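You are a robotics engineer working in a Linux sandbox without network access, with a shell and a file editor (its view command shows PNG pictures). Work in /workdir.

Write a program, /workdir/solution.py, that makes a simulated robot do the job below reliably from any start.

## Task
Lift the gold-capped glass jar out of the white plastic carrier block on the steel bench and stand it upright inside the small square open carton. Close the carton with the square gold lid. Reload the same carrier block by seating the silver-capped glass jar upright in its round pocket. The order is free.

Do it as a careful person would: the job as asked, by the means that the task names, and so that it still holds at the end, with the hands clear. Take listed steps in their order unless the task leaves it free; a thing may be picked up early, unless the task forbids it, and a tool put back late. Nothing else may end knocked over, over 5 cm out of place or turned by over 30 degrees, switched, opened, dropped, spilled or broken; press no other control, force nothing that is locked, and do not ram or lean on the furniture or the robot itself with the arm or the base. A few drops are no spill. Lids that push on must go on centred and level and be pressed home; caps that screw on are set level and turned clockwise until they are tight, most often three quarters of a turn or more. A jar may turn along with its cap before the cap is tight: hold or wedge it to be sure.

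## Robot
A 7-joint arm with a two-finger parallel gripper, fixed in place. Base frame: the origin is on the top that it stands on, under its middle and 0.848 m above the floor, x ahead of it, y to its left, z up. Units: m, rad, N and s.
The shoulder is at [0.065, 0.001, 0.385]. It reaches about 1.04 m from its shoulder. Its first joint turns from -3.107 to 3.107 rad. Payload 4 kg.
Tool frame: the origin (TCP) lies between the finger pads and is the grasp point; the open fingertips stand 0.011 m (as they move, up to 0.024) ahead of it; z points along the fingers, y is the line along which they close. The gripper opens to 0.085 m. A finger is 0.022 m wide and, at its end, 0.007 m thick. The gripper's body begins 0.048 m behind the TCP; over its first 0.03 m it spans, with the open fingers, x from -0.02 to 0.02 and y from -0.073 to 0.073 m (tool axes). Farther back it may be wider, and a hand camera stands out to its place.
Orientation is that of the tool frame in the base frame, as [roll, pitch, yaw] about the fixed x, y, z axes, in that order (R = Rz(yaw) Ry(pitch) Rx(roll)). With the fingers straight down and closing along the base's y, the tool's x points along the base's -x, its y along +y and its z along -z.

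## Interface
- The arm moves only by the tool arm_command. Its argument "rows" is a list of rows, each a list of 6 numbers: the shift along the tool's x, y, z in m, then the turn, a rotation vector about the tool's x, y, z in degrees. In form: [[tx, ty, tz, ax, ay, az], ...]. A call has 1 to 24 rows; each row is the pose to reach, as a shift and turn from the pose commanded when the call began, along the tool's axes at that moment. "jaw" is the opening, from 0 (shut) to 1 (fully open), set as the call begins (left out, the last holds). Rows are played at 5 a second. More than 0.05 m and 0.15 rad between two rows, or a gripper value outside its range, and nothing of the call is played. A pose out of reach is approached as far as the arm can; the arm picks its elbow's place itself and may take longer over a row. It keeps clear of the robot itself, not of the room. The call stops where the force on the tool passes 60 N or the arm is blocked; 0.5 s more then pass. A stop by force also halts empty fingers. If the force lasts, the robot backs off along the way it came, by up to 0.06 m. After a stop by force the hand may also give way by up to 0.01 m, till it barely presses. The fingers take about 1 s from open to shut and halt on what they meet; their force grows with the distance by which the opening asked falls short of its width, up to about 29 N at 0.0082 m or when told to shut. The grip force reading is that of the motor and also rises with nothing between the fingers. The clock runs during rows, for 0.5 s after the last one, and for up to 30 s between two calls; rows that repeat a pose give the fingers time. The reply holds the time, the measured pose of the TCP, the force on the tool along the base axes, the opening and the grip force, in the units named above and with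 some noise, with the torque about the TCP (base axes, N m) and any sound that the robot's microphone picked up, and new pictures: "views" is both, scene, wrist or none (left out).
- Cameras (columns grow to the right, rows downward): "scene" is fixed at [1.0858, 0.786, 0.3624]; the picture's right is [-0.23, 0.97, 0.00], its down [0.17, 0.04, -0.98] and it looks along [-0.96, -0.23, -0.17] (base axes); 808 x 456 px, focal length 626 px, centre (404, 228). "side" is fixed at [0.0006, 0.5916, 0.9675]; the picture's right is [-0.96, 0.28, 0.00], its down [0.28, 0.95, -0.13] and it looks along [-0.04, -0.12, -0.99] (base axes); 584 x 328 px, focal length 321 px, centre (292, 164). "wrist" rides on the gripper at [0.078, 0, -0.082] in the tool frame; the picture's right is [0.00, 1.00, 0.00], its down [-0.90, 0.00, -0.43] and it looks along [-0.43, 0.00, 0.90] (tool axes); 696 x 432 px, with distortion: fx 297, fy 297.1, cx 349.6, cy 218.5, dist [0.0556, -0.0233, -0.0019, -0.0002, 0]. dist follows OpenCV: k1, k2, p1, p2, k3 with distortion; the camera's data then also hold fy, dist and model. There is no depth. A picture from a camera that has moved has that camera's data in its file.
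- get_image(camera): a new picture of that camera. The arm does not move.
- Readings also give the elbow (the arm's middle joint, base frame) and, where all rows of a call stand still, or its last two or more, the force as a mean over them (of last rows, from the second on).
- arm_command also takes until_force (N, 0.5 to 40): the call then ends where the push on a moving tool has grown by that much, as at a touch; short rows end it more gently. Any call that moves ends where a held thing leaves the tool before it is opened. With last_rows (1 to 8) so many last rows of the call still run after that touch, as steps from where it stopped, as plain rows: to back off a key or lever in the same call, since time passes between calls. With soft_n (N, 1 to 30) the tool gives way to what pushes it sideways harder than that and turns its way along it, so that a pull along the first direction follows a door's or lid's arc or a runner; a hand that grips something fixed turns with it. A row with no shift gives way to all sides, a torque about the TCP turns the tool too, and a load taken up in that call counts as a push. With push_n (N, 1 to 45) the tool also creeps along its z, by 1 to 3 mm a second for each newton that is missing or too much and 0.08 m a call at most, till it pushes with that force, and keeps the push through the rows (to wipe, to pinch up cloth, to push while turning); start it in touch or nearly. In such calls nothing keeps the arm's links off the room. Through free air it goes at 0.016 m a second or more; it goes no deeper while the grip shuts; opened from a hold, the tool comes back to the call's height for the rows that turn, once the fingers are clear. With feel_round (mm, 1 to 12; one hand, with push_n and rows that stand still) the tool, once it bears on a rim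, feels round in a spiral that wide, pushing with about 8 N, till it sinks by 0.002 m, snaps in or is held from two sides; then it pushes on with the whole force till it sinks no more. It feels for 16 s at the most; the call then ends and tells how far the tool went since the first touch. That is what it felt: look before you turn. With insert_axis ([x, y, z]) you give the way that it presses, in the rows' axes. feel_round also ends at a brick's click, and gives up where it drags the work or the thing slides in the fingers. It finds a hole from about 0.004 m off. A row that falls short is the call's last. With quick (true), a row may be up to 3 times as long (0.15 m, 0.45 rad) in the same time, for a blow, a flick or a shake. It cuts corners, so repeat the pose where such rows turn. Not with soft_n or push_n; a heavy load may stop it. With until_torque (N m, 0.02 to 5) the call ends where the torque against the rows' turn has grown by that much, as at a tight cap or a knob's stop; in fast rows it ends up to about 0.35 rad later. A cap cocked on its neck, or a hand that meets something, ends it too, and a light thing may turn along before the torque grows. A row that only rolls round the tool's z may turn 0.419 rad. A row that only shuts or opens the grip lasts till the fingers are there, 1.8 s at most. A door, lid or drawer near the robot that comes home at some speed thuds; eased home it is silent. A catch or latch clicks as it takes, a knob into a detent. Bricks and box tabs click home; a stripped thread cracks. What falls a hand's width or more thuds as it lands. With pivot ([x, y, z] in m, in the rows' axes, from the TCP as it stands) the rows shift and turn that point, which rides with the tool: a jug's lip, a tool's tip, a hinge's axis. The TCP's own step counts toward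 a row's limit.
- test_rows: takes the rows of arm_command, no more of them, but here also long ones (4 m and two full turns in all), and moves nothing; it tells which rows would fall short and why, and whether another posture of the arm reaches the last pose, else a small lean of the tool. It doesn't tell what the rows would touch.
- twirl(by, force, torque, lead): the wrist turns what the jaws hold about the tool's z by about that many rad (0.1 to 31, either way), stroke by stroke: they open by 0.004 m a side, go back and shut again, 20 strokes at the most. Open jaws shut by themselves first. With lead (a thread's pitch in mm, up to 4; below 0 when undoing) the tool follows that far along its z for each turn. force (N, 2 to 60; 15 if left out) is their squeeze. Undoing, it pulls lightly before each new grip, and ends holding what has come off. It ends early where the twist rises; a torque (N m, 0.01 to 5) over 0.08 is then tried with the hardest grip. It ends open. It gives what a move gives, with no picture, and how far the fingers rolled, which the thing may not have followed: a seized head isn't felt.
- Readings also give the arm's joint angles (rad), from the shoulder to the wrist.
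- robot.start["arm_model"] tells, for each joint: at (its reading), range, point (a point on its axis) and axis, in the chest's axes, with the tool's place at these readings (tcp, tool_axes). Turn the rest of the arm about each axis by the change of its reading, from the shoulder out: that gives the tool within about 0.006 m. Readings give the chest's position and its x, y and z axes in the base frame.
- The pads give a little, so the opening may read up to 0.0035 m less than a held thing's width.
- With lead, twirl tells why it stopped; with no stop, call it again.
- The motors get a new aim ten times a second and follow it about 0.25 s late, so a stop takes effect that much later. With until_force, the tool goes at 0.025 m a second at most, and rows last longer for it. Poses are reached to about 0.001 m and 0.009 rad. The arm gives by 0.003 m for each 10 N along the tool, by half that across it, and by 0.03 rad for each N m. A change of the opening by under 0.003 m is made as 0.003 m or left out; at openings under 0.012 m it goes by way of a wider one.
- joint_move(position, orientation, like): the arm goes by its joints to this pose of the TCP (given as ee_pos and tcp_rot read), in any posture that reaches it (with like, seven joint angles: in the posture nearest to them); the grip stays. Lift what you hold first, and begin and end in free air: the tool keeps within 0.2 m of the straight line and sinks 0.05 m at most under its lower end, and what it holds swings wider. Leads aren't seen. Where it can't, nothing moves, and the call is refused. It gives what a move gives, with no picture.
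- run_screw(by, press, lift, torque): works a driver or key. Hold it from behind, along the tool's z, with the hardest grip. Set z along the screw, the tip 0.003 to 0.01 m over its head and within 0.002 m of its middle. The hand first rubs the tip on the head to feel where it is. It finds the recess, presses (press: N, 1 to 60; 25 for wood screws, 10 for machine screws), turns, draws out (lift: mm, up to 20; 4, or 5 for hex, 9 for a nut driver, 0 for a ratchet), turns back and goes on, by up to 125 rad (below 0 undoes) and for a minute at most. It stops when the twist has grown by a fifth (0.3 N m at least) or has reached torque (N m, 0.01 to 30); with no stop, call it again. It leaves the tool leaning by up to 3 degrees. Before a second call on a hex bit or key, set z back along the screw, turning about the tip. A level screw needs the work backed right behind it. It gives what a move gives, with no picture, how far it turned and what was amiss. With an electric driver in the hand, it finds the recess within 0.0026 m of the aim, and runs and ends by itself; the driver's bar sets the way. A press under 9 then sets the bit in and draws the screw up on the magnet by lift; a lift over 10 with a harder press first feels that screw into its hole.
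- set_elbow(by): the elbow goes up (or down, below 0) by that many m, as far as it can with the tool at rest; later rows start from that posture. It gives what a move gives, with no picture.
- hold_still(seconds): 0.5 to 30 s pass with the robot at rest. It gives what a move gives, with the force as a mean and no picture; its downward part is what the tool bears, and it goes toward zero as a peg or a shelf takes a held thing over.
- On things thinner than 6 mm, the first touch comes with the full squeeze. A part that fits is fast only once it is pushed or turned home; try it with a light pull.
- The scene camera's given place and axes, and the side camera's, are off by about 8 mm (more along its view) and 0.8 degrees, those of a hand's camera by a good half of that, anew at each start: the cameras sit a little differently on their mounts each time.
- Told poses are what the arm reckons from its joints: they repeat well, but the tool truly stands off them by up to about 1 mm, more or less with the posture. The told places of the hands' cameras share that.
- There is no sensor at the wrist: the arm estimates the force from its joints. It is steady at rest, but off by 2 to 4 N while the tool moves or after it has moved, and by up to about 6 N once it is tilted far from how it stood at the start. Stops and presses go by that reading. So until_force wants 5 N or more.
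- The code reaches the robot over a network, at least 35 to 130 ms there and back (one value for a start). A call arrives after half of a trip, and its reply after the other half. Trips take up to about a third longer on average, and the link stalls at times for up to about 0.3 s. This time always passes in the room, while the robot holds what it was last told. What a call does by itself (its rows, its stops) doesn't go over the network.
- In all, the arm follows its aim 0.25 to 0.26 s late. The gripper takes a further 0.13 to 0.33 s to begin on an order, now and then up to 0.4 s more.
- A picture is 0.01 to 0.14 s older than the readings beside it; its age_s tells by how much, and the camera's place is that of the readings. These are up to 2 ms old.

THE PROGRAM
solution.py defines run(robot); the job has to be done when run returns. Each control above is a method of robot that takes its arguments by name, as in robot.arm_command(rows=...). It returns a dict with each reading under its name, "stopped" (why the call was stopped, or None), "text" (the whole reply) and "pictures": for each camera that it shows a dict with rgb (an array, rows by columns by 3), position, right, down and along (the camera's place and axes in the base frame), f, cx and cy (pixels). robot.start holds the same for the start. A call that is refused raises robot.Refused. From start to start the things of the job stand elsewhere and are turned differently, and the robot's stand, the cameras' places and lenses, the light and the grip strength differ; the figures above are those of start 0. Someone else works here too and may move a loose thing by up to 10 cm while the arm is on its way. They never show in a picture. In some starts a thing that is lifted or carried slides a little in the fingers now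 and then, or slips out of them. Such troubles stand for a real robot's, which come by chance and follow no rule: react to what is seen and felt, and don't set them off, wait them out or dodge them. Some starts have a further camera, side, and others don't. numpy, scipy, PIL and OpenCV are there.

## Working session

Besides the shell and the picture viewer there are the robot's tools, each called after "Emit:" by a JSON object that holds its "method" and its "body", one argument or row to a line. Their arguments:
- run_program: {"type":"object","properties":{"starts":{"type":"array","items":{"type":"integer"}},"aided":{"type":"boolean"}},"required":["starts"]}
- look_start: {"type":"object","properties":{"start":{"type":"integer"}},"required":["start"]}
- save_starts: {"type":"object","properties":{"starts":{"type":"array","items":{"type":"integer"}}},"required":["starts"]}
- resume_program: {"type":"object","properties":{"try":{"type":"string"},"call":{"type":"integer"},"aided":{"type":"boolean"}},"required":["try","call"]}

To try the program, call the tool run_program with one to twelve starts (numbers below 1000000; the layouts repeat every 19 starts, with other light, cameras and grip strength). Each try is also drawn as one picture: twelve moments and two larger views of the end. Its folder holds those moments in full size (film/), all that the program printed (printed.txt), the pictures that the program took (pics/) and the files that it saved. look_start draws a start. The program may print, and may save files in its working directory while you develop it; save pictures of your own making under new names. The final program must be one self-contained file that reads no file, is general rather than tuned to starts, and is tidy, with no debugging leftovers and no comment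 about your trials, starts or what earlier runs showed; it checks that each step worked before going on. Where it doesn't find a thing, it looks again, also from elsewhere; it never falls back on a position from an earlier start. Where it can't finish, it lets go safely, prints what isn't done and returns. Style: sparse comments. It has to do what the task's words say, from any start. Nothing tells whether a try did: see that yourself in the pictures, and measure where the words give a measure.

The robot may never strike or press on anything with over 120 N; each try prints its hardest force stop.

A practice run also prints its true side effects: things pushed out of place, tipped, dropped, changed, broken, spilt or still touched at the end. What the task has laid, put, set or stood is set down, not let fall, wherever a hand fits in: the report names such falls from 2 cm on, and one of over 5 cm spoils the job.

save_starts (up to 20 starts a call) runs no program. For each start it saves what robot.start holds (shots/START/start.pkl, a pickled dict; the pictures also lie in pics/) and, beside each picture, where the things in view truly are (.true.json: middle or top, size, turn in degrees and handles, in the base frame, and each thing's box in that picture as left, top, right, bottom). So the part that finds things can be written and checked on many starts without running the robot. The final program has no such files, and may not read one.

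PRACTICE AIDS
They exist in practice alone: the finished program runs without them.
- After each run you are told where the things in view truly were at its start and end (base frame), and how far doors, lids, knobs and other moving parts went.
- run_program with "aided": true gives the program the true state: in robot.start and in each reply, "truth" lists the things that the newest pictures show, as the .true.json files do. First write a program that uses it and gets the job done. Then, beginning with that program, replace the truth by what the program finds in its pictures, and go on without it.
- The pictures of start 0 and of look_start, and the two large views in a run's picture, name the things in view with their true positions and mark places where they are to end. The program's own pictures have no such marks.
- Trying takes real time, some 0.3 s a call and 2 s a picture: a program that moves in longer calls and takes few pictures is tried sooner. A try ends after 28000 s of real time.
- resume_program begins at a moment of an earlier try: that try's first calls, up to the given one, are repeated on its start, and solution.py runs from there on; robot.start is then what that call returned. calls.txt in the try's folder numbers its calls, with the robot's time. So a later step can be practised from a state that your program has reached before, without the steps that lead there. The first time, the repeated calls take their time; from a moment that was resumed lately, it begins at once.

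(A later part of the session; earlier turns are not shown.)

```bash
        gap = np.minimum(clearance(hands, spheres, self.blocks()), lowest(hands, spheres) - 0.04)
        cost = (np.linalg.norm(shifts * [1, 1, 2 if self.held else 1], axis=1) + np.abs(side) + 1.5 * hidden
                + 100 * excess(0.011, gap) + 0.02 * strain(hands))
        if np.isinf(cost.min()):
            raise Setback(f'the {thing.name} is out of reach')
        return hands[cost.argmin()]

    def overhead(self, spot, reach, swing, tilt=rad(15)):
        """A pose, turned about as asked, whose camera is that far from the spot and looks at it."""
        swings, tilts = rad(np.mgrid[-60:61:7.5, 15:66:5].reshape(2, -1))
        hands = Pose(spot, [frame(radial(spot) + s, t) for s, t in zip(swings, tilts)])
        hands = hands @ Pose([0.24 * reach - 0.078, 0, 0.083 - 0.97 * reach])
        cost = self.effort(hands, JAW) + 2 * (np.abs(swings - swing) + np.abs(tilts - tilt))
        if np.isinf(cost.min()):
            raise Setback('a place to look at is out of reach')
        return hands[cost.argmin()]

    def sighting(self, thing, radius, share):
        """The upright thing in the newest picture, within that radius of where it was."""
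        found = self.view.find(thing.shape, thing.z, thing.top, radius, 2 if radius < 0.02 else 8)
        note('spot', thing.name, radius, [(s.top[:2].round(4).tolist(), round(s.score, 2), round(s.share, 2), round((s.height - s.z) * 1e3, 1)) for s in found[:2]])  # dev
        others = [t.top for t in self.things if t is not thing and t.shape is thing.shape and t.found]
        return next((s for s in found if credible(s, share) and all(apart(s.top, p) > 0.03 for p in others)), None)

    def spot(self, thing, radius=0.012, share=0.6):
        """Updates the thing from the newest picture; gives how far it has moved, infinity if it isn't seen."""
        seen = self.sighting(thing, radius, share)
        if not seen:
            return np.inf
        moved = apart(seen.top, thing.top)
        if thing.shape.period:
            moved += abs(wrap(seen.yaw - thing.yaw, thing.shape.period)) * thing.shape.size
        if moved > 0.007:
            thing.sightings = []
            for other in self.things:
                if (other.checked and other.seat is thing) or (thing.checked and thing.seat is other):
                    other.pose, other.sightings = other.pose.shifted(seen.top - thing.top), []
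        self.record(thing, [seen])
        return moved

    def record(self, thing, sightings):
        if not thing.sightings:
            self.groups.append(thing.sightings)
        thing.sightings += sightings
        if not self.held:
            calibrate(self.arm.mount, self.groups[-10:])
        thing.pose = standing(sightings[-1].top, sightings[-1].yaw if thing.shape.period else thing.yaw)

    def observe(self, thing, near, lift=0.0):
        """Finds the upright thing again from close by; gives how far it has moved."""
        for higher, back, radii in ((0, 0, (0.012, 0.13)), (0.14, 0.04, (0.012, 0.15))):
            self.travel(self.vantage(thing, near.shifted(-back * near.ahead), lift + higher))
            self.look()
            for radius in radii:
                if np.isfinite(moved := self.spot(thing, radius)):
                    return moved
        raise self.lose(thing, 'is not where it was')

    def survey(self, bearing):
        """Three wide views of the bench in that direction, from well above everything."""
        self.arm.rise(0.47)
        self.arm.pass_mast(bearing)
        self.wide = []
        for reach, side, swing in ((0.48, 0.12, -10), (0.55, -0.07, 20), (0.65, 0.08, -5)):
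            place = at(SHOULDER, 0.47) + reach * unit(bearing) + side * unit(bearing + np.pi / 2)
            self.arm.swing(self.arm.posture(Pose(place, frame(bearing + rad(swing), rad(28)))))
            self.wide.append(self.look())

    def discover(self, things):
        """Finds these things standing upright anywhere on the bench."""
        bearing = self.bearing
        for offset in (0, 20, -20, 65, -65):
            things = [t for t in things if not t.found]
            if not things:
                break
            self.survey(bearing + rad(offset))
            guesses = {thing: rank(self.wide, thing.shape, thing.z) for thing in things}
            if not self.first and any(guesses.values()):
                self.first, self.bearing = self.wide, bearing + rad(offset)
            for thing in filter(guesses.get, things):
                thing.sightings, thing.found = [], True
                self.record(thing, guesses[thing][0])
            for k, thing in enumerate(filter(guesses.get, things)):
                thing.found = False
                self.verify(thing, guesses[thing], rad(35) * (-1) ** k)
            note('mount', self.arm.mount * 1e3, [(t.name, t.top, np.degrees(t.yaw).round()) for t in self.things])  # dev
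        if self.carrier.found and self.gold.home is None:
            self.gold.pose, self.gold.home, self.gold.found = self.seated(self.gold, self.carrier), self.carrier.top, True

    def verify(self, thing, groups, swing):
        """Looks closely at the places where the thing may stand until it is seen at one."""
        for group in groups:
            thing.pose = standing(group[-1].top, group[-1].yaw)
            for side in (swing, -swing):
                self.travel(self.overhead(thing.top, 0.26, side))
                self.look()
                if any(np.isfinite(self.spot(thing, radius)) for radius in (0.012, 0.13)):
                    thing.found, thing.home = True, thing.top if thing.home is None else thing.home
                    return
            thing.sightings.clear()
            thing.sightings = []

    def examine(self, thing, spot):
        """Looks around the spot for a jar or the lid, in whatever pose it has come to rest."""
        self.arm.rise(0.2)
        views = []
        for swing, tilt in ((-45, 45), (45, 45), (0, 15)):
            self.travel(self.overhead(at(spot, 0.05), 0.26, rad(swing), rad(tilt)))
            views.append(self.look())
        middles = at(spot, 0.07) + self.rng.uniform(-1, 1, (120000, 3)) * [0.04, 0.04, 0.065]
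        gap = np.minimum(middles[:, 2], distance(middles, self.blocks()))
        solid = [] if thing is self.lid else self.blocks(self.carton)
        score, pose = thing.solid.locate(views, middles[np.abs(gap - 0.015) < 0.03][:40000], solid)
        note('examine', thing.name, spot, round(score, 2), pose.p, np.degrees(pose.lean).round())  # dev
        if score < (0.7 if thing is self.lid else 0.47):
            return False
        self.put(thing, pose)
        for target in (self.carton, self.carrier):
            if target.found and apart(target.top, pose.p) < 0.12:
                self.spot(target, 0.04)
        if pose.lean < rad(7):
            z = thing.solid.height if pose.p[2] < thing.solid.height + 0.004 else pose.p[2]
            self.put(thing, standing(at(pose.p, z), thing.yaw))
            for target in (self.carton, self.carrier):
                seat = self.seated(thing, target)
                if apart(seat.p, pose.p) < 0.007 and abs(seat.p[2] - pose.p[2]) < 0.004:
                    self.put(thing, seat, target)
        return True

    def seek(self, thing):
        """Finds a jar or the lid again: near its last place, or where the bench looks changed."""
        tried = [thing.top]
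        if self.examine(thing, thing.top):
            return
        self.survey(self.bearing)
        known = [t.top for t in self.things if t.found]
        spots = [p for p in novelties(self.first, self.wide, thing.top) if apart(p, SHOULDER) < 1.05]
        spots.sort(key=lambda p: any(apart(p, q) < 0.04 for q in known))
        note('novel', np.array(spots))  # dev
        for spot in spots[:5] + [thing.home, self.carton.top, self.carrier.top]:
            if apart(np.array(tried), spot).min() > 0.03:
                tried.append(spot)
                if self.examine(thing, spot):
                    return

    def find_all(self):
        missing = [t for t in self.things if not t.found and t.searches < 2]
        for thing in missing:
            thing.searches += 1
        self.discover([t for t in missing if not t.seat and (t.home is None or not t.solid)])
        for thing in missing:
            if not thing.found and thing.solid and thing.home is not None:
                self.seek(thing)
            if thing.found:
                thing.searches = 0
E
cat > src/e_job.py <<'E'
from d_bench import *  # build: drop

# ---------------------------------------------------------------- the job


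class Grip:
    """A hold on a thing: the hand's pose in the thing's frame, and the thing's width between the pads."""

    def __init__(self, thing, pose, width):
        self.thing, self.pose, self.width = thing, pose, width

    def hands(self, pose):
        """The poses of the hand for the thing in that pose, whichever way round it is taken."""
        return pose @ self.thing.turns @ self.pose

    def nearest(self, pose, hand):
        hands = self.hands(pose)
        return hands[np.sum(hands.axes * hand.axes, (1, 2)).argmax()]

    def load(self, hand):
        return hand @ self.pose.inverse()

    def spheres(self):
        corners = self.pose.inverse().points(self.thing.solid.hull)
        return np.c_[corners, np.zeros(len(corners))]

    def check(self, view):
        """Follows the thing if it has slid or turned in the fingers."""
        shape, load, across = self.thing.shape, self.load(view.hand), view.hand.axes[:, 1]

        def place(v):
            return Pose(load.p + v[0] * view.hand.ahead + v[1] * across + v[2] * UP, turn(v[3] * across) @ load.axes)

        spread = [0.003, 0.001, 0.003, 0.05]
        best = view.settle(shape, place, [np.zeros(4)], spread)
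        score = view.match(shape, place(best))[0]
        if score < 0.8 or np.linalg.norm(best[:3]) > 0.001:
            starts = [(x, 0, z, a) for x in np.arange(-4, 5) * 0.002 for z in np.arange(-7, 4) * 0.002
                      for a in rad(np.arange(-24, 25, 8))]
            other = view.settle(shape, place, starts, spread)
            if view.match(shape, place(other))[0] > score + 0.03:
                best, score = other, view.match(shape, place(other))[0]
        note('held', self.thing.name, round(score, 2), best[:3] * 1e3, np.degrees(best[3]).round(1))  # dev
        if score < 0.55:
            raise Setback(f'the {self.thing.name} no longer sits right in the fingers')
        if np.linalg.norm(best[:3]) > 0.001 or abs(best[3]) > rad(3):
            self.pose = place(best).inverse() @ view.hand
        view.hide(self.load(view.hand).points(self.thing.solid.hull), 5)


def grasp(top, az, tilt, width, depth):
    """The pose at which the pads' lowest corners reach that deep down an upright thing's sides."""
    axes = frame(az, tilt)
    behind = 0.011 * np.cos(2 * tilt) * (1 - 0.5 * np.sin(2 * tilt))
    return Pose(top - behind * unit(az) - depth * UP - fingertip(width) * axes[:, 2] + 0.011 * axes[:, 0], axes)


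def body_grips(thing):
    """Grips from all sides with their costs: deep or shallow across the thing, and on a jar also by its ends."""
    width, height = thing.solid.width, thing.solid.height
    kinds = [(0, width, height / 2, 0.012, 0), (0.5, width, min(height / 2, CAP_H / 2), 0.003, 0)]
    if thing.shape is CAP:
        kinds.append((1, height, height / 2, 0.012, np.pi / 2))
    for cost, across, depth, beyond, roll in kinds:
        for tilt in rad(np.arange(-180, 180, 15)):
            anchor = Pose(-depth * UP, turn([roll, 0, 0]) @ frame(0, tilt))
            yield cost, Grip(thing, anchor @ Pose((beyond - fingertip(across)) * UP), across)


def cheapest(cost, poses):
    index = np.unravel_index(np.argmin(cost), cost.shape)
    return cost[index], poses[index]


class Job(Bench):
    def __init__(self, robot):
        super().__init__(robot)
        self.steps = ((self.gold, self.carton), (self.silver, self.carrier), (self.lid, self.carton))
        self.misses, self.turned = [], 0.0

    def taking(self, grip):
        """Cost and pose for that grip on the thing where it is; places where the fingers were stopped cost more."""
        hands = grip.hands(grip.thing.pose)
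        cost = self.effort(hands, JAW, grip.thing)
        for miss in self.misses:
            cost += 4 * (apart(hands.p, miss.p) < 0.03) * (np.abs(hands.axes[..., 1] @ miss.axes[:, 1]) > 0.9)
        return cheapest(cost, hands)

    def giving(self, grip, target):
        hands = grip.hands(self.seated(grip.thing, target))
        inside = [t for t in self.things if t.seat is target]
        return cheapest(self.effort(hands, JAW, grip.thing, target, *inside), hands)

    def top_grips(self, thing):
        # The gold jar is held high, since the fingers do not fit into the carton.
        width, depth = thing.solid.width, {self.gold: 0.012, self.lid: 0.013, self.silver: 0.016}[thing]
        return [Grip(thing, grasp(0 * UP, 0, tilt, width, depth), width) for tilt in rad(np.arange(0, 61, 5))]

    def stands(self, thing):
        self.look()
        return self.spot(thing, share=0.3) < 0.004

    def close(self, grip):
        """Shuts the fingers; the card lid bears only a light squeeze."""
        if grip.thing is self.lid:
            self.arm.jaw(grip.width + 0.003)
            self.arm.jaw(grip.width - 0.0007)
            return True
        self.arm.jaw(grip.width - 0.006)
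        return self.arm.width > grip.width - 0.0045

    def let_go(self):
        self.held = None
        self.arm.jaw(self.arm.width + 0.012)
        self.arm.move(self.arm.pose.raised(0.03), 0.012)
        self.arm.jaw(JAW)

    def pick(self, grip, hand):
        """Lifts an upright thing; false if it has moved meanwhile or the fingers did not get round it."""
        arm, thing = self.arm, grip.thing
        if self.observe(thing, hand, 0.06) > 0.01:
            return False
        self.travel(grip.nearest(thing.pose, hand).raised(0.027))
        if not self.stands(thing):
            return False
        hand = grip.nearest(thing.pose, hand)
        arm.move(hand.raised(0.019))
        if arm.feel(hand, 8) > 0.003:
            self.misses.append(hand)
        elif self.stands(thing) and self.close(grip) and self.stands(thing):
            grip.pose = thing.pose.inverse() @ arm.hand
            self.held, deep = grip, thing.seat is self.carrier
            self.put(thing, thing.pose)
            grip.check(self.view)
            arm.move(arm.pose.raised(0.04 if deep else 0.02), 0.01)
            return True
        self.let_go()
        return False

    def has_left(self, target):
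        """Whether a new look, past the held thing, shows that the target has been moved."""
        score, share = self.look().match(target.shape, target.pose)
        note('above', round(score, 2), round(share, 2))  # dev
        if share > 0.3:
            return score < 0.4
        seen = self.sighting(target, 0.13, 0.45)
        return bool(seen) and apart(seen.top, target.top) > 0.02

    def place(self, target):
        """Lowers the held thing into its seat, and lets go once it is home."""
        arm, grip = self.arm, self.held
        thing = grip.thing
        depth = target.z + thing.solid.height - self.seated(thing, target).p[2]
        for _ in range(4):
            cost, hand = self.giving(grip, target)
            if np.isinf(cost):
                raise Setback(f'the {target.name} is out of reach')
            if self.observe(target, hand.raised(depth), 0.014) > 0.01:
                continue
            seat = self.seated(thing, target)
            self.travel(grip.nearest(seat, hand).raised(depth + 0.012))
            if self.has_left(target):
                continue
            goal = grip.nearest(seat, hand)
            short = excess(BOX_H + 0.0015, lowest(goal, hand_spheres(arm.width))) if thing is self.gold else -0.001
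            arm.move(goal.raised(depth + 0.004), 0.01, rest=1)
            left = arm.feel(goal.raised(short), 9)
            if target is self.carrier and 0.004 < left < depth - 0.005:
                arm.wiggle()
            gone = self.has_left(target)
            load = grip.load(arm.hand)
            note('in', round(left, 4), load.p - seat.p, np.degrees(load.lean).round(1))  # dev
            if not gone and load.p[2] < seat.p[2] + short + 0.005 and load.lean < rad(7):
                self.put(thing, seat, target)
                target.sightings = []
                return self.let_go()
            arm.move(arm.pose.raised(goal.p[2] + depth + 0.014 - arm.pose.p[2]), 0.01)
        raise Setback(f'the {thing.name} did not go home')

    def rests(self, thing):
        """Poses, with their costs, in which the thing can be set down on the bare bench: upright or on its side."""
        line = np.arange(-0.3, 0.3, 0.03)
        spots = at(np.mean(self.homes(), 0), 0) + np.array([(x, y, 0) for x in line for y in line])
        spots = spots[outside(spots, self.homes()) < 0.03]
        cost = (10 * np.median([v.busy(spots[:, None] + ring(0.01, 0.07)) for v in self.wide], 0)
                + 60 * excess(0.085, distance(spots, self.blocks(thing))) + 2 * apart(spots, thing.top))
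        sides = [turn([0, a, 0]) for a in rad([0, 90, -90])]
        options = [(cost[k] + 3 * (side[2, 2] < 0.5),
                    standing(spots[k], yaw) @ Pose(-(thing.solid.hull @ side[2]).min() * UP, side))
                   for k in np.argsort(cost)[:12] for side in sides for yaw in rad(np.arange(0, 360, 15))]
        return np.array([o[0] for o in options]), stack([o[1] for o in options])

    def resting(self, grip, rests):
        cost, poses = rests
        return cheapest(cost + self.effort(poses @ grip.pose, JAW, grip.thing), poses)

    def set_down(self):
        """Sets the held thing down on a free spot, upright if the hand can turn that far."""
        grip = self.held
        cost, rest = self.resting(grip, self.rests(grip.thing))
        note('rest', round(cost, 2), rest.p, np.degrees(rest.lean).round())  # dev
        if np.isinf(cost):
            return self.lower()
        self.travel((rest @ grip.pose).raised(0.025))
        self.arm.feel((rest @ grip.pose).raised(-0.002), 8)
        self.put(grip.thing, rest, found=False)
        self.let_go()

    def lower(self):
        """Lowers the held thing right where it is until something bears it, and lets go."""
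        arm, grip = self.arm, self.held
        arm.feel(arm.pose.raised(-lowest(arm.pose, self.spheres())), 8)
        self.put(grip.thing, grip.load(arm.hand), found=False)
        self.let_go()

    def right(self, thing):
        """Takes a thing that lies, leans or stands badly, and sets it down better."""
        arm, rests, options = self.arm, self.rests(thing), []
        for extra, grip in body_grips(thing):
            cost, hand = self.taking(grip)
            cost += extra + 0.5 * self.effort(hand @ Pose(-0.065 * UP), JAW, thing)
            if np.isfinite(cost):
                options.append((cost + self.resting(grip, rests)[0], grip, hand))
        cost, grip, hand = min(options, key=lambda o: o[0], default=(np.inf, None, None))
        if np.isinf(cost):
            return self.drag(thing)
        note('right', thing.name, round(cost, 2), hand.p, hand.axes[:, 2], hand.axes[:, 1], grip.pose.p, grip.width)  # dev
        self.travel(hand @ Pose(-0.065 * UP))
        score = thing.solid.match([self.look()], thing.pose[None], 1.5)[0]
        note('  there', round(score, 2))  # dev
        if score < 0.2:
            raise self.lose(thing, 'is not where it was')
        if arm.feel(hand, 8) > 0.005:
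            self.misses.append(hand)
        elif self.close(grip):
            self.held = grip
            self.put(thing, thing.pose)
            arm.move(arm.pose.raised(0.03), 0.01)
            return self.set_down()
        arm.jaw(JAW)
        arm.move(hand @ Pose(-0.065 * UP), 0.012)
        raise self.lose(thing, 'could not be gripped')

    def press(self, spots, force, *things):
        """Sets the shut fingertips down on the handiest of these spots on the things; gives the height of the touch."""
        hands = stack([grasp(spot, radial(spot) + swing, tilt, 0, 0) for spot in spots
                       for swing in rad(np.arange(-60, 61, 15)) for tilt in rad(np.arange(0, 61, 5))])
        cost, hand = cheapest(self.effort(hands, 0, *things), hands)
        if np.isinf(cost):
            raise Setback(f'the {things[0].name} is out of reach')
        self.arm.jaw(0)
        self.travel(hand.raised(0.015))
        self.arm.feel(hand.raised(-0.006), force)
        note('pressed', lowest(self.arm.hand, hand_spheres(0)).round(4), self.arm.reply['force'])  # dev
        return lowest(self.arm.hand, hand_spheres(0))

    def drag(self, thing):
        """Slides a thing that the fingers cannot get round towards free bench nearer to the robot."""
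        middle = thing.pose.points(thing.solid.middle[None])[0]
        ways = circle(0.06, 0, 24)[0]
        paths = at(middle, 0) + np.multiply.outer([0.3, 0.6, 1], ways)
        cost = (excess(0.11, distance(paths, self.blocks(thing))).sum(0) + excess(outside(paths[-1], self.homes()), 0)
                + 2 * excess(apart(paths[-1], SHOULDER), 0.75))
        way = ways[cost.argmin()]
        note('drag', way)  # dev
        top = at(middle, middle[2] + thing.solid.height / 2)
        self.press([top - back * unit(radial(top)) for back in (0, 0.02)], 6, thing)
        self.arm.move(self.arm.pose.shifted(way), 0.006)
        self.put(thing, thing.pose.shifted(way), found=False)
        self.arm.move(self.arm.pose.raised(0.04))

    def turn_carton(self):
        """Turns the carton a little between the open fingers, so that the lid can be brought square to it."""
        arm, carton = self.arm, self.carton
        if self.observe(carton, self.overhead(carton.top, 0.2, 0)) > 0.01:
            return
        before = carton.yaw
        askew = wrap(before - radial(carton.top), np.pi / 2)
        sense, by = -np.sign(askew), min(abs(askew), rad(20) - self.turned)
        # The open fingers pass the carton 15 degrees off square, and touch it at 24.
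        headings = radial(carton.top) + askew + sense * np.array([rad(15), rad(24) + by, rad(12) + by])
        ways = [stack([grasp(carton.top, az, tilt, JAW, 0.014) for az in headings]) for tilt in rad(np.arange(0, 61, 5))]
        cost, hands = cheapest(self.effort(stack(ways), JAW, carton, self.gold).max(1), stack(ways))
        if np.isinf(cost) or by < rad(4):
            raise Setback('the carton is out of reach')
        self.travel(hands[0].raised(0.03))
        if self.stands(carton) and arm.feel(hands[0], 8) < 0.004:
            arm.move(hands[1], 0.008, rest=1)
            arm.move(hands[2], 0.008)
        arm.move(arm.pose.raised(0.04), 0.012)
        self.observe(carton, arm.pose)
        self.turned += abs(wrap(carton.yaw - before, np.pi / 2))
        note('turned', np.degrees([askew, self.turned]).round(), carton.top)  # dev

    def confirm(self, thing, target):
        """Makes sure that the thing is home, and presses the lid down."""
        view = self.overhead(thing.top, 0.2, rad(15) * (thing.tries % 3 - 1))
        self.observe(thing, view)
        if thing is self.lid:
            touch = self.press([thing.top], 10, thing, target, self.gold)
            self.arm.move(self.arm.pose.raised(0.04))
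            self.arm.jaw(JAW)
            self.observe(thing, self.arm.pose, 0.03)
            home = abs(touch - thing.z + 0.002) < 0.006
        else:
            if np.isinf(self.spot(target, share=0.5)):
                self.observe(target, view)
            home = apart(thing.top, target.top) < 0.008
        note('confirm', thing.name, home, round(thing.sightings[-1].height - thing.z, 4))  # dev
        if not home or abs(thing.sightings[-1].height - thing.z) > 0.005:
            raise self.lose(thing, 'is not home')
        thing.checked = True

    def advance(self, thing, target):
        """Does the next thing that brings this step on."""
        self.arm.jaw(JAW)
        if thing.seat is target:
            return self.confirm(thing, target)
        if not thing.upright:
            return self.right(thing)
        options = [(self.giving(grip, target)[0], *self.taking(grip), grip) for grip in self.top_grips(thing)]
        if np.isinf(min(o[0] for o in options)):
            if thing is not self.lid:
                raise Setback(f'the {target.name} is out of reach')
            return self.turn_carton()
        give, take, hand, grip = min(options, key=lambda o: o[0] + o[1])
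        note('plan', thing.name, round(take, 2), round(give, 2), hand.axes[:, 2])  # dev
        if give + take > min(o[0] for o in options) + 5:
            return self.drag(thing) if thing is self.lid else self.right(thing)
        if self.pick(grip, hand):
            self.place(target)

    def undone(self):
        return [(thing, target) for thing, target in self.steps if not (thing.seat is target and thing.checked)]

    def next_step(self):
        gold_in = self.steps[0] not in self.undone()
        pocket_free = not self.gold.found or apart(self.gold.top, self.carrier.top) > 0.05
        for thing, target in self.undone():
            ready = {self.gold: True, self.silver: pocket_free, self.lid: gold_in}[thing]
            if ready and thing.found and target.found and thing.tries < 16:
                thing.tries += 1
                return thing, target
        return None

    def work(self):
        while True:
            if self.held:
                self.set_down()
            self.find_all()
            step = self.next_step()
            if step:
                self.advance(*step)
            elif all(t.found or t.searches >= 2 for t in self.things):
                return

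    def recover(self, trouble):
        if isinstance(trouble, Slipped) and self.held:
            self.put(self.held.thing, self.held.load(self.arm.hand), found=False)
            self.held = None
            self.arm.jaw(JAW)
        self.arm.rise(self.arm.pose.p[2] + 0.03)

    def finish(self):
        if self.held:
            self.lower()
        self.arm.rise(0.25)


def run(robot):
    job, trouble = Job(robot), None
    for action in [job.work] * 14 + [job.finish] * 2:
        try:
            if trouble:
                job.recover(trouble)
            trouble = None
            action()
        except Setback as setback:
            note('SETBACK', setback)  # dev
            trouble = setback
    for thing, target in job.undone():
        print(f'Not done: the {thing.name} is not confirmed in its place at the {target.name}.')
E
python3 build.py dev && python3 -c "
import os; os.chdir('/tmp'); import sys; sys.path.insert(0,'/workdir'); import solution"; cat dev/t7.py | head -40
```

```text
1521 lines
import sys,pickle,time; sys.path[:0]=['/workdir/src','/workdir']
import builtins; builtins.note=lambda *a:None
from e_job import *
np.set_printoptions(precision=3,suppress=True,linewidth=200)
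L=list(pickle.load(open('tmp/lay.pkl','rb')).values())
class R: start={'pictures':{},'ee_pos':[0,.4,.3],'tcp_rot':[3.14,0,0],'width':.085}
def mk(l):
    j=Job(R()); j.lid.put(at(l[0],LID_H),rad(l[1])); j.carton.put(at(l[2],BOX_H),rad(l[3])); j.carrier.put(at(l[4],COLLAR_H),rad(l[6])+np.pi/2); j.gold.put(at(l[4],SEATED)); j.silver.put(at(l[5],JAR_H)); return j
if __name__=='__main__':
  for k,l in enumerate(L):
    j=mk(l); out=[]; t0=time.time()
    for thing,target,z in ((j.gold,j.carton,.052),(j.lid,j.carton,LID_SEATED),(j.silver,j.carrier,SEATED)):
        p=j.plan(thing,target,z)
        if p is None: out.append('NONE'); 
        else:
            c,q=j.best_grasp(thing,target,z,p.tilt,JAW)
            gap=[clearance(x.p,x.axes,hand_spheres(JAW),j.blocks(thing,s)) for x,s in ((p,thing),(q,target))]
            out.append('t%2d sw%4d/%4d d%.3f/%.3f gap%2d/%2d'%(np.degrees(p.tilt),np.degrees(p.az-radial(p.p)),np.degrees(q.az-radial(q.p)),*[np.linalg.norm(x.p-.3095*x.axes[:,2]-SHOULDER) for x in (p,q)],*np.array(gap)*1e3))
        thing.put(at(target.top,z),target.yaw)
    print(k,' | '.join(out),round(time.time()-t0,1))
```

```bash
cd /workdir && ls && cat src/a_base.py src/c_arm.py
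```

```text
__pycache__
build.py
dev
lg.sh
lib0.py
lib1.py
pics
pr.sh
runs
shots
show.py
solution.py
src
start0
tmp
"""Packs the gold-capped jar in its carton, closes it, and reloads the carrier with the silver-capped jar."""
import cv2
import numpy as np
from scipy import fft, ndimage
from scipy.optimize import least_squares
from scipy.spatial.transform import Rotation

rad = np.radians
UP = np.array([0.0, 0.0, 1.0])
SHOULDER = np.array([0.06, 0.0, 0.385])
UPPER_ARM, FOREARM, HAND, JAW = 0.4208, 0.3144, 0.3095, 0.085
# The robot's own mast and base plate, as blocks for clearance().
MAST = (-0.053, 0.19, 0, 0, 0, 0.035, 2.0)
PLATE = (0.02, 0.05, 0, 0.12, 0.18, 0, 0.1)
# Joints 2 to 7 with the hand above the shoulder, and with it well above the bench.
FOLDED, UNFOLDED = (-1.0, 0, 1.7, 0, 1.9, 0), (0.1, 0, 1.6, 0, 1.0, 0)

JAR_R, JAR_H, CAP_H = 0.028, 0.049, 0.021
BOX_W, BOX_H, BOX_FLOOR = 0.068, 0.054, 0.003
LID_W, LID_H, LID_SEATED = 0.077, 0.016, 0.058
COLLAR_R, COLLAR_H, POCKET_FLOOR, JAR_SEATED = 0.0405, 0.089, 0.062, 0.111
BASE_L, BASE_W, BASE_H = 0.147, 0.111, 0.038

# ---------------------------------------------------------------- geometry


def unit(az):
    return np.stack([np.cos(az), np.sin(az), np.zeros(np.shape(az))], -1)


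def wrap(a, period):
    return (a + period / 2) % period - period / 2


def turn(vec):
    return cv2.Rodrigues(np.array(vec, float))[0]


def radial(p):
    p = np.asarray(p)
    return np.arctan2(p[..., 1] - SHOULDER[1], p[..., 0] - SHOULDER[0])


def at(p, z):
    return np.array([p[0], p[1], z])


def apart(p, q):
    return np.linalg.norm(p[..., :2] - q[..., :2], axis=-1)


def excess(value, limit):
    return np.maximum(value - limit, 0)


def frame(az, tilt):
    """Tool axes: fingers leaning by tilt towards az, closing level, camera on the az side."""
    z = np.sin(tilt) * unit(az) - np.cos(tilt) * UP
    x = np.cos(tilt) * unit(az) + np.sin(tilt) * UP
    return np.c_[x, np.cross(z, x), z]


def fingertip(width):
    return np.interp(width, [0, 0.03, 0.056, 0.077, 0.085], [0.0242, 0.0236, 0.0199, 0.014, 0.0109])


def circle(r, z, n, arc=np.pi):
    a = (np.arange(n // 2) + 0.5) / (n // 2) * arc - arc / 2
    normal = unit(np.r_[a, a + np.pi])
    return normal * r + z * UP, normal


def rectangle(length, width, z, n, part=0.85):
    points, normals = [], []
    for k in range(4):
        out, side = (length, width) if k % 2 == 0 else (width, length)
        for t in np.linspace(-part, part, n // 4):
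            points.append(unit(k * np.pi / 2) * out / 2 + unit((k + 1) * np.pi / 2) * t * side / 2 + z * UP)
            normals.append(unit(k * np.pi / 2))
    return np.array(points), np.array(normals)


class Pose:
    """A place with its axes, or an array of them."""

    def __init__(self, p, axes=np.eye(3)):
        self.p, self.axes = np.asarray(p, float), np.asarray(axes, float)

    def __matmul__(self, other):
        return Pose(self.p + (self.axes @ other.p[..., None])[..., 0], self.axes @ other.axes)

    def __getitem__(self, index):
        p, axes = np.broadcast_arrays(self.p[..., None], self.axes)
        return Pose(p[..., 0][index], axes[index])

    @property
    def ahead(self):
        return np.cross(UP, self.axes[..., 1])

    @property
    def lean(self):
        return np.arccos(np.clip(self.axes[..., 2, 2], -1, 1))

    def inverse(self):
        return Pose(-self.p @ self.axes, self.axes.T)

    def points(self, local):
        return self.p[..., None, :] + local @ self.axes.swapaxes(-1, -2)

    def shifted(self, shift):
        return Pose(self.p + shift, self.axes)

    def raised(self, by):
        return self.shifted(np.multiply.outer(by, UP))

    def towards(self, goal, step):
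        """Evenly spaced poses on the straight way to the goal."""
        spin = Rotation.from_matrix(goal.axes @ self.axes.T).as_rotvec()
        n = int(np.ceil(max(step, np.linalg.norm(goal.p - self.p), np.linalg.norm(spin) / 3) / step))
        return [Pose(self.p + f * (goal.p - self.p), turn(f * spin) @ self.axes) for f in np.arange(1, n + 1) / n]


def standing(top, yaw=0.0):
    return Pose(top, turn(yaw * UP))


def stack(poses):
    return Pose([q.p for q in poses], [q.axes for q in poses])


def distance(points, blocks):
    """Signed distance from upright blocks (x, y, yaw, half length, half width, rounding, height)."""
    gap = np.ones(points.shape[:-1])
    for x, y, yaw, length, width, rounding, height in blocks:
        q = np.abs((points - [x, y, 0]) @ turn(yaw * UP))[..., :2] - [length, width]
        side = np.linalg.norm(excess(q, 0), axis=-1) + np.minimum(q.max(-1), 0) - rounding
        above = points[..., 2] - height
        gap = np.minimum(gap, np.hypot(excess(side, 0), excess(above, 0)) + np.minimum(np.maximum(side, above), 0))
    return gap


def clearance(pose, spheres, blocks):
    return (distance(pose.points(spheres[:, :3]), blocks) - spheres[:, 3]).min(-1)


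def lowest(pose, spheres):
    return (pose.points(spheres[:, :3])[..., 2] - spheres[:, 3]).min(-1)


def outside(points, corners):
    """How far points lie outside the area that the corners span, seen from above."""
    ways = circle(1, 0, 36)[1].T
    return (points @ ways - (np.array(corners) @ ways).max(0)).max(-1)
from b_see import *  # build: drop

# ---------------------------------------------------------------- the arm


class Setback(Exception):
    """A step did not go as it should."""


class Slipped(Setback):
    """The held thing has left the fingers."""


class Declined(Setback):
    """The robot has refused a call, and nothing has moved."""


def wrist(hand):
    return hand.p - HAND * hand.axes[..., 2]


def strain(hand):
    """Grows as the wrist comes too far from the shoulder or too near, or bends too much; infinite out of reach."""
    way = wrist(hand) - SHOULDER
    d = np.linalg.norm(way, axis=-1)
    inner = np.arccos(np.clip((d ** 2 + FOREARM ** 2 - UPPER_ARM ** 2) / (2 * d * FOREARM), -1, 1))
    pitch = (np.arcsin(way[..., 2] / d) - inner)[..., None]
    forearm = np.cos(pitch) * unit(radial(wrist(hand))) + np.sin(pitch) * UP
    bend = np.arccos(np.clip(np.sum(forearm * hand.axes[..., 2], -1), -1, 1))
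    return np.where((d > 0.729) | (d < 0.26) | (bend > 1.95), np.inf,
                    40 * excess(d, 0.7) + 10 * excess(0.34, d) + 3 * excess(bend, 1.7))


def hand_spheres(width):
    tip, y = fingertip(width), width / 2
    finger = [(0.007, y + 0.0035, tip - 0.004, 0.004), (-0.007, y + 0.0035, tip - 0.004, 0.004),
              (0, y + 0.005, tip - 0.016, 0.011), (0, y + 0.009, tip - 0.032, 0.014),
              (0, max(y + 0.01, 0.03), -0.045, 0.024), (0, 0.048, -0.07, 0.025)]
    body = [(0, 0, -0.085, 0.04), (0, 0, -0.12, 0.043), (0, 0, -0.16, 0.047), (0, 0, -0.2, 0.048),
            (0, 0, -0.25, 0.05), (0, 0, -0.31, 0.055), (0.078, 0, -0.095, 0.032), (0.055, 0, -0.17, 0.045)]
    return np.array([(x, side * y, z, r) for x, y, z, r in finger for side in (-1, 1)] + body)


class Arm:
    """pose is where the hand is meant to be, aim what the robot's rows count from, and hand what it reads."""

    def __init__(self, robot):
        self.robot, self.reply = robot, robot.start
        self.model = {name: np.array(value) for name, value in robot.start['arm_model'].items()}
        self.mount = np.zeros(6)
        self.pose = self.aim = self.hand

    @property
    def hand(self):
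        return Pose(self.reply['ee_pos'], Rotation.from_euler('xyz', self.reply['tcp_rot']).as_matrix())

    @property
    def angles(self):
        return np.array(self.reply['joint angles'])

    @property
    def width(self):
        return self.reply['width']

    def chain(self, angles):
        """The places of the joints and the hand's pose at these angles."""
        model = self.model
        points, axes = np.vstack([model['point'], model['tcp']]), model['tool_axes'].T
        for k in reversed(range(len(angles))):
            spin = turn(model['axis'][k] * (angles[k] - model['at'][k]))
            points[k + 1:] = points[k] + (points[k + 1:] - points[k]) @ spin.T
            axes = spin @ axes
        points += self.reply['chest position']
        return points[:-1], Pose(points[-1], axes)

    def posture(self, goal):
        """Joint angles for the pose: elbow up, clear of the mast, and the wrist far from its limits."""
        def errors(angles):
            joints, hand = self.chain(angles)
            links = np.linspace(joints[[1, 3]], joints[[3, 5]], 9).reshape(-1, 3)
            return np.r_[(hand.p - goal.p) / 0.001, (hand.axes - goal.axes).ravel() / 0.01,
                         angles[2::2] * [1, 0.3, 0.3], 0.2 * (angles - self.angles)[4:],
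                         excess(0.115, apart(links, np.array(MAST))) / 0.01]

        facing = min(radial(wrist(goal)), radial(MAST) - 0.6)
        fits = [least_squares(errors, [facing, 1, 0, 1.2, 0, bend, 0], bounds=0.97 * self.model['range'].T, ftol=1e-3)
                for bend in (0.8, -0.8)]
        return min(fits, key=lambda fit: fit.cost).x

    def call(self, control, **arguments):
        """Tells whether the arm was stopped on its way."""
        try:
            self.reply = getattr(self.robot, control)(**arguments)
        except self.robot.Refused as refusal:
            raise Declined(f'the robot refused a move ({refusal})') from refusal
        self.pose = self.aim = self.hand
        stop = self.reply['stopped'] or ''
        if stop: note('  STOP', stop[:110], self.hand.p, self.reply['force'], self.reply.get('sound', ''))  # dev
        if 'left the tool' in stop:
            raise Slipped('it slipped out of the fingers')
        return bool(stop)

    def play(self, poses, **options):
        steps = self.aim.inverse() @ stack(poses)
        rows = np.c_[steps.p, Rotation.from_matrix(steps.axes).as_rotvec(degrees=True)].tolist()
        stopped, goal, hand = self.call('arm_command', rows=rows, **options), poses[-1], self.hand
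        note('  play', goal.p, (hand.p - goal.p) * 1e3, self.reply['force'], self.width, self.reply['gripper_force'], self.reply.get('sound', ''))  # dev
        if not stopped and np.linalg.norm(goal.p - hand.p) < 0.003:
            spin = Rotation.from_matrix(goal.axes @ hand.axes.T).as_rotvec()
            self.pose, self.aim = goal, Pose((hand.p + goal.p) / 2, turn(spin / 2) @ hand.axes)
        return stopped

    def move(self, goal, step=0.02, rest=0):
        """Goes straight to the goal."""
        for _ in range(4):
            if self.play((self.pose.towards(goal, step) + [goal] * rest)[:24]):
                raise Setback('the arm was stopped on its way')
            if np.linalg.norm(self.hand.p - goal.p) < 0.003 and np.abs(self.hand.axes - goal.axes).max() < 0.03:
                return
        raise Setback('the arm did not get there')

    def rise(self, z):
        """Goes straight up to that height, or as far as the arm reaches."""
        lifts = np.arange(z - self.pose.p[2], 0.005, -0.01)
        lifts = lifts[strain(self.pose.raised(lifts)) < 1]
        if len(lifts):
            self.move(self.pose.raised(lifts[0]), 0.03)

    def route(self, angles):
        """Joint angles on the way to these; every fifth is a stop, since longer joint moves stray from the line."""
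        stops = int(np.abs(angles - self.angles).max() / 0.33) + 1
        return np.linspace(self.angles, angles, 5 * stops + 1)

    def follow(self, route, hands):
        """Goes by the joints, which keeps the elbow up; straight where the robot finds no such way."""
        for k in range(5, len(route), 5):
            hand = hands[k]
            try:
                if self.call('joint_move', position=hand.p.tolist(), like=route[k].tolist(),
                             orientation=Rotation.from_matrix(hand.axes).as_euler('xyz').tolist()):
                    raise Setback('the arm was stopped on its way')
            except Declined:
                note('  declined')  # dev
                self.move(hand)
        note('  follow', len(route) // 5, self.hand.p, np.round(self.angles, 2), np.abs(self.angles - route[-1]).max().round(2), self.reply['time_s'])  # dev

    def swing(self, angles):
        route = self.route(angles)
        self.follow(route, [self.chain(q)[1] for q in route])

    def pass_mast(self, bearing):
        """If the robot's mast stands between the arm and that direction, folds the arm back to get past it."""
        facing = self.angles[0]
        if facing > radial(MAST) > bearing:
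            for angles in ([facing, *FOLDED], [bearing - 0.3, *FOLDED], [bearing - 0.3, *UNFOLDED]):
                self.swing(np.array(angles))

    def stay(self, rows, **options):
        """Keeps still; gives the force on the tool."""
        before = self.pose, self.aim
        if not self.call('arm_command', rows=[[0.0] * 6] * rows, **options):
            self.pose, self.aim = before
        return np.array(self.reply.get('mean force', self.reply['force']))

    def feel(self, goal, force):
        """Moves slowly until something pushes back; gives the distance left to the goal."""
        way = goal.p - self.pose.p
        way /= np.linalg.norm(way) + 1e-9
        idle = self.stay(2)
        for _ in range(5):
            poses = self.pose.towards(goal, 0.004)[:24]
            stopped = self.play(poses, until_force=force)
            if not stopped:
                self.pose = self.aim = poses[-1]
            left = (goal.p - self.hand.p) @ way
            if left < 0.001 or (not stopped and len(poses) < 24):
                break
            if stopped and (idle - self.stay(2)) @ way > 0.4 * force:
                break
        return max(left, 0)

    def wiggle(self):
        """Presses down lightly and feels round until what is held sinks in."""
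        self.call('arm_command', rows=[[0.0] * 6] * 3, push_n=9, feel_round=3,
                  insert_axis=(-UP @ self.aim.axes).tolist())
        note('  wiggle', self.reply['text'][-300:].replace('\n', '; '), self.hand.p)  # dev

    def jaw(self, width):
        self.stay(1, jaw=float(min(width / JAW, 1)))
        note('  jaw', width, self.width, self.reply['gripper_force'])  # dev

    def look(self):
        self.stay(2, views='wrist')
        view = View(self.reply['pictures']['wrist'], self.mount)
        view.hide_fingers(self.hand, self.width)
        return view
```

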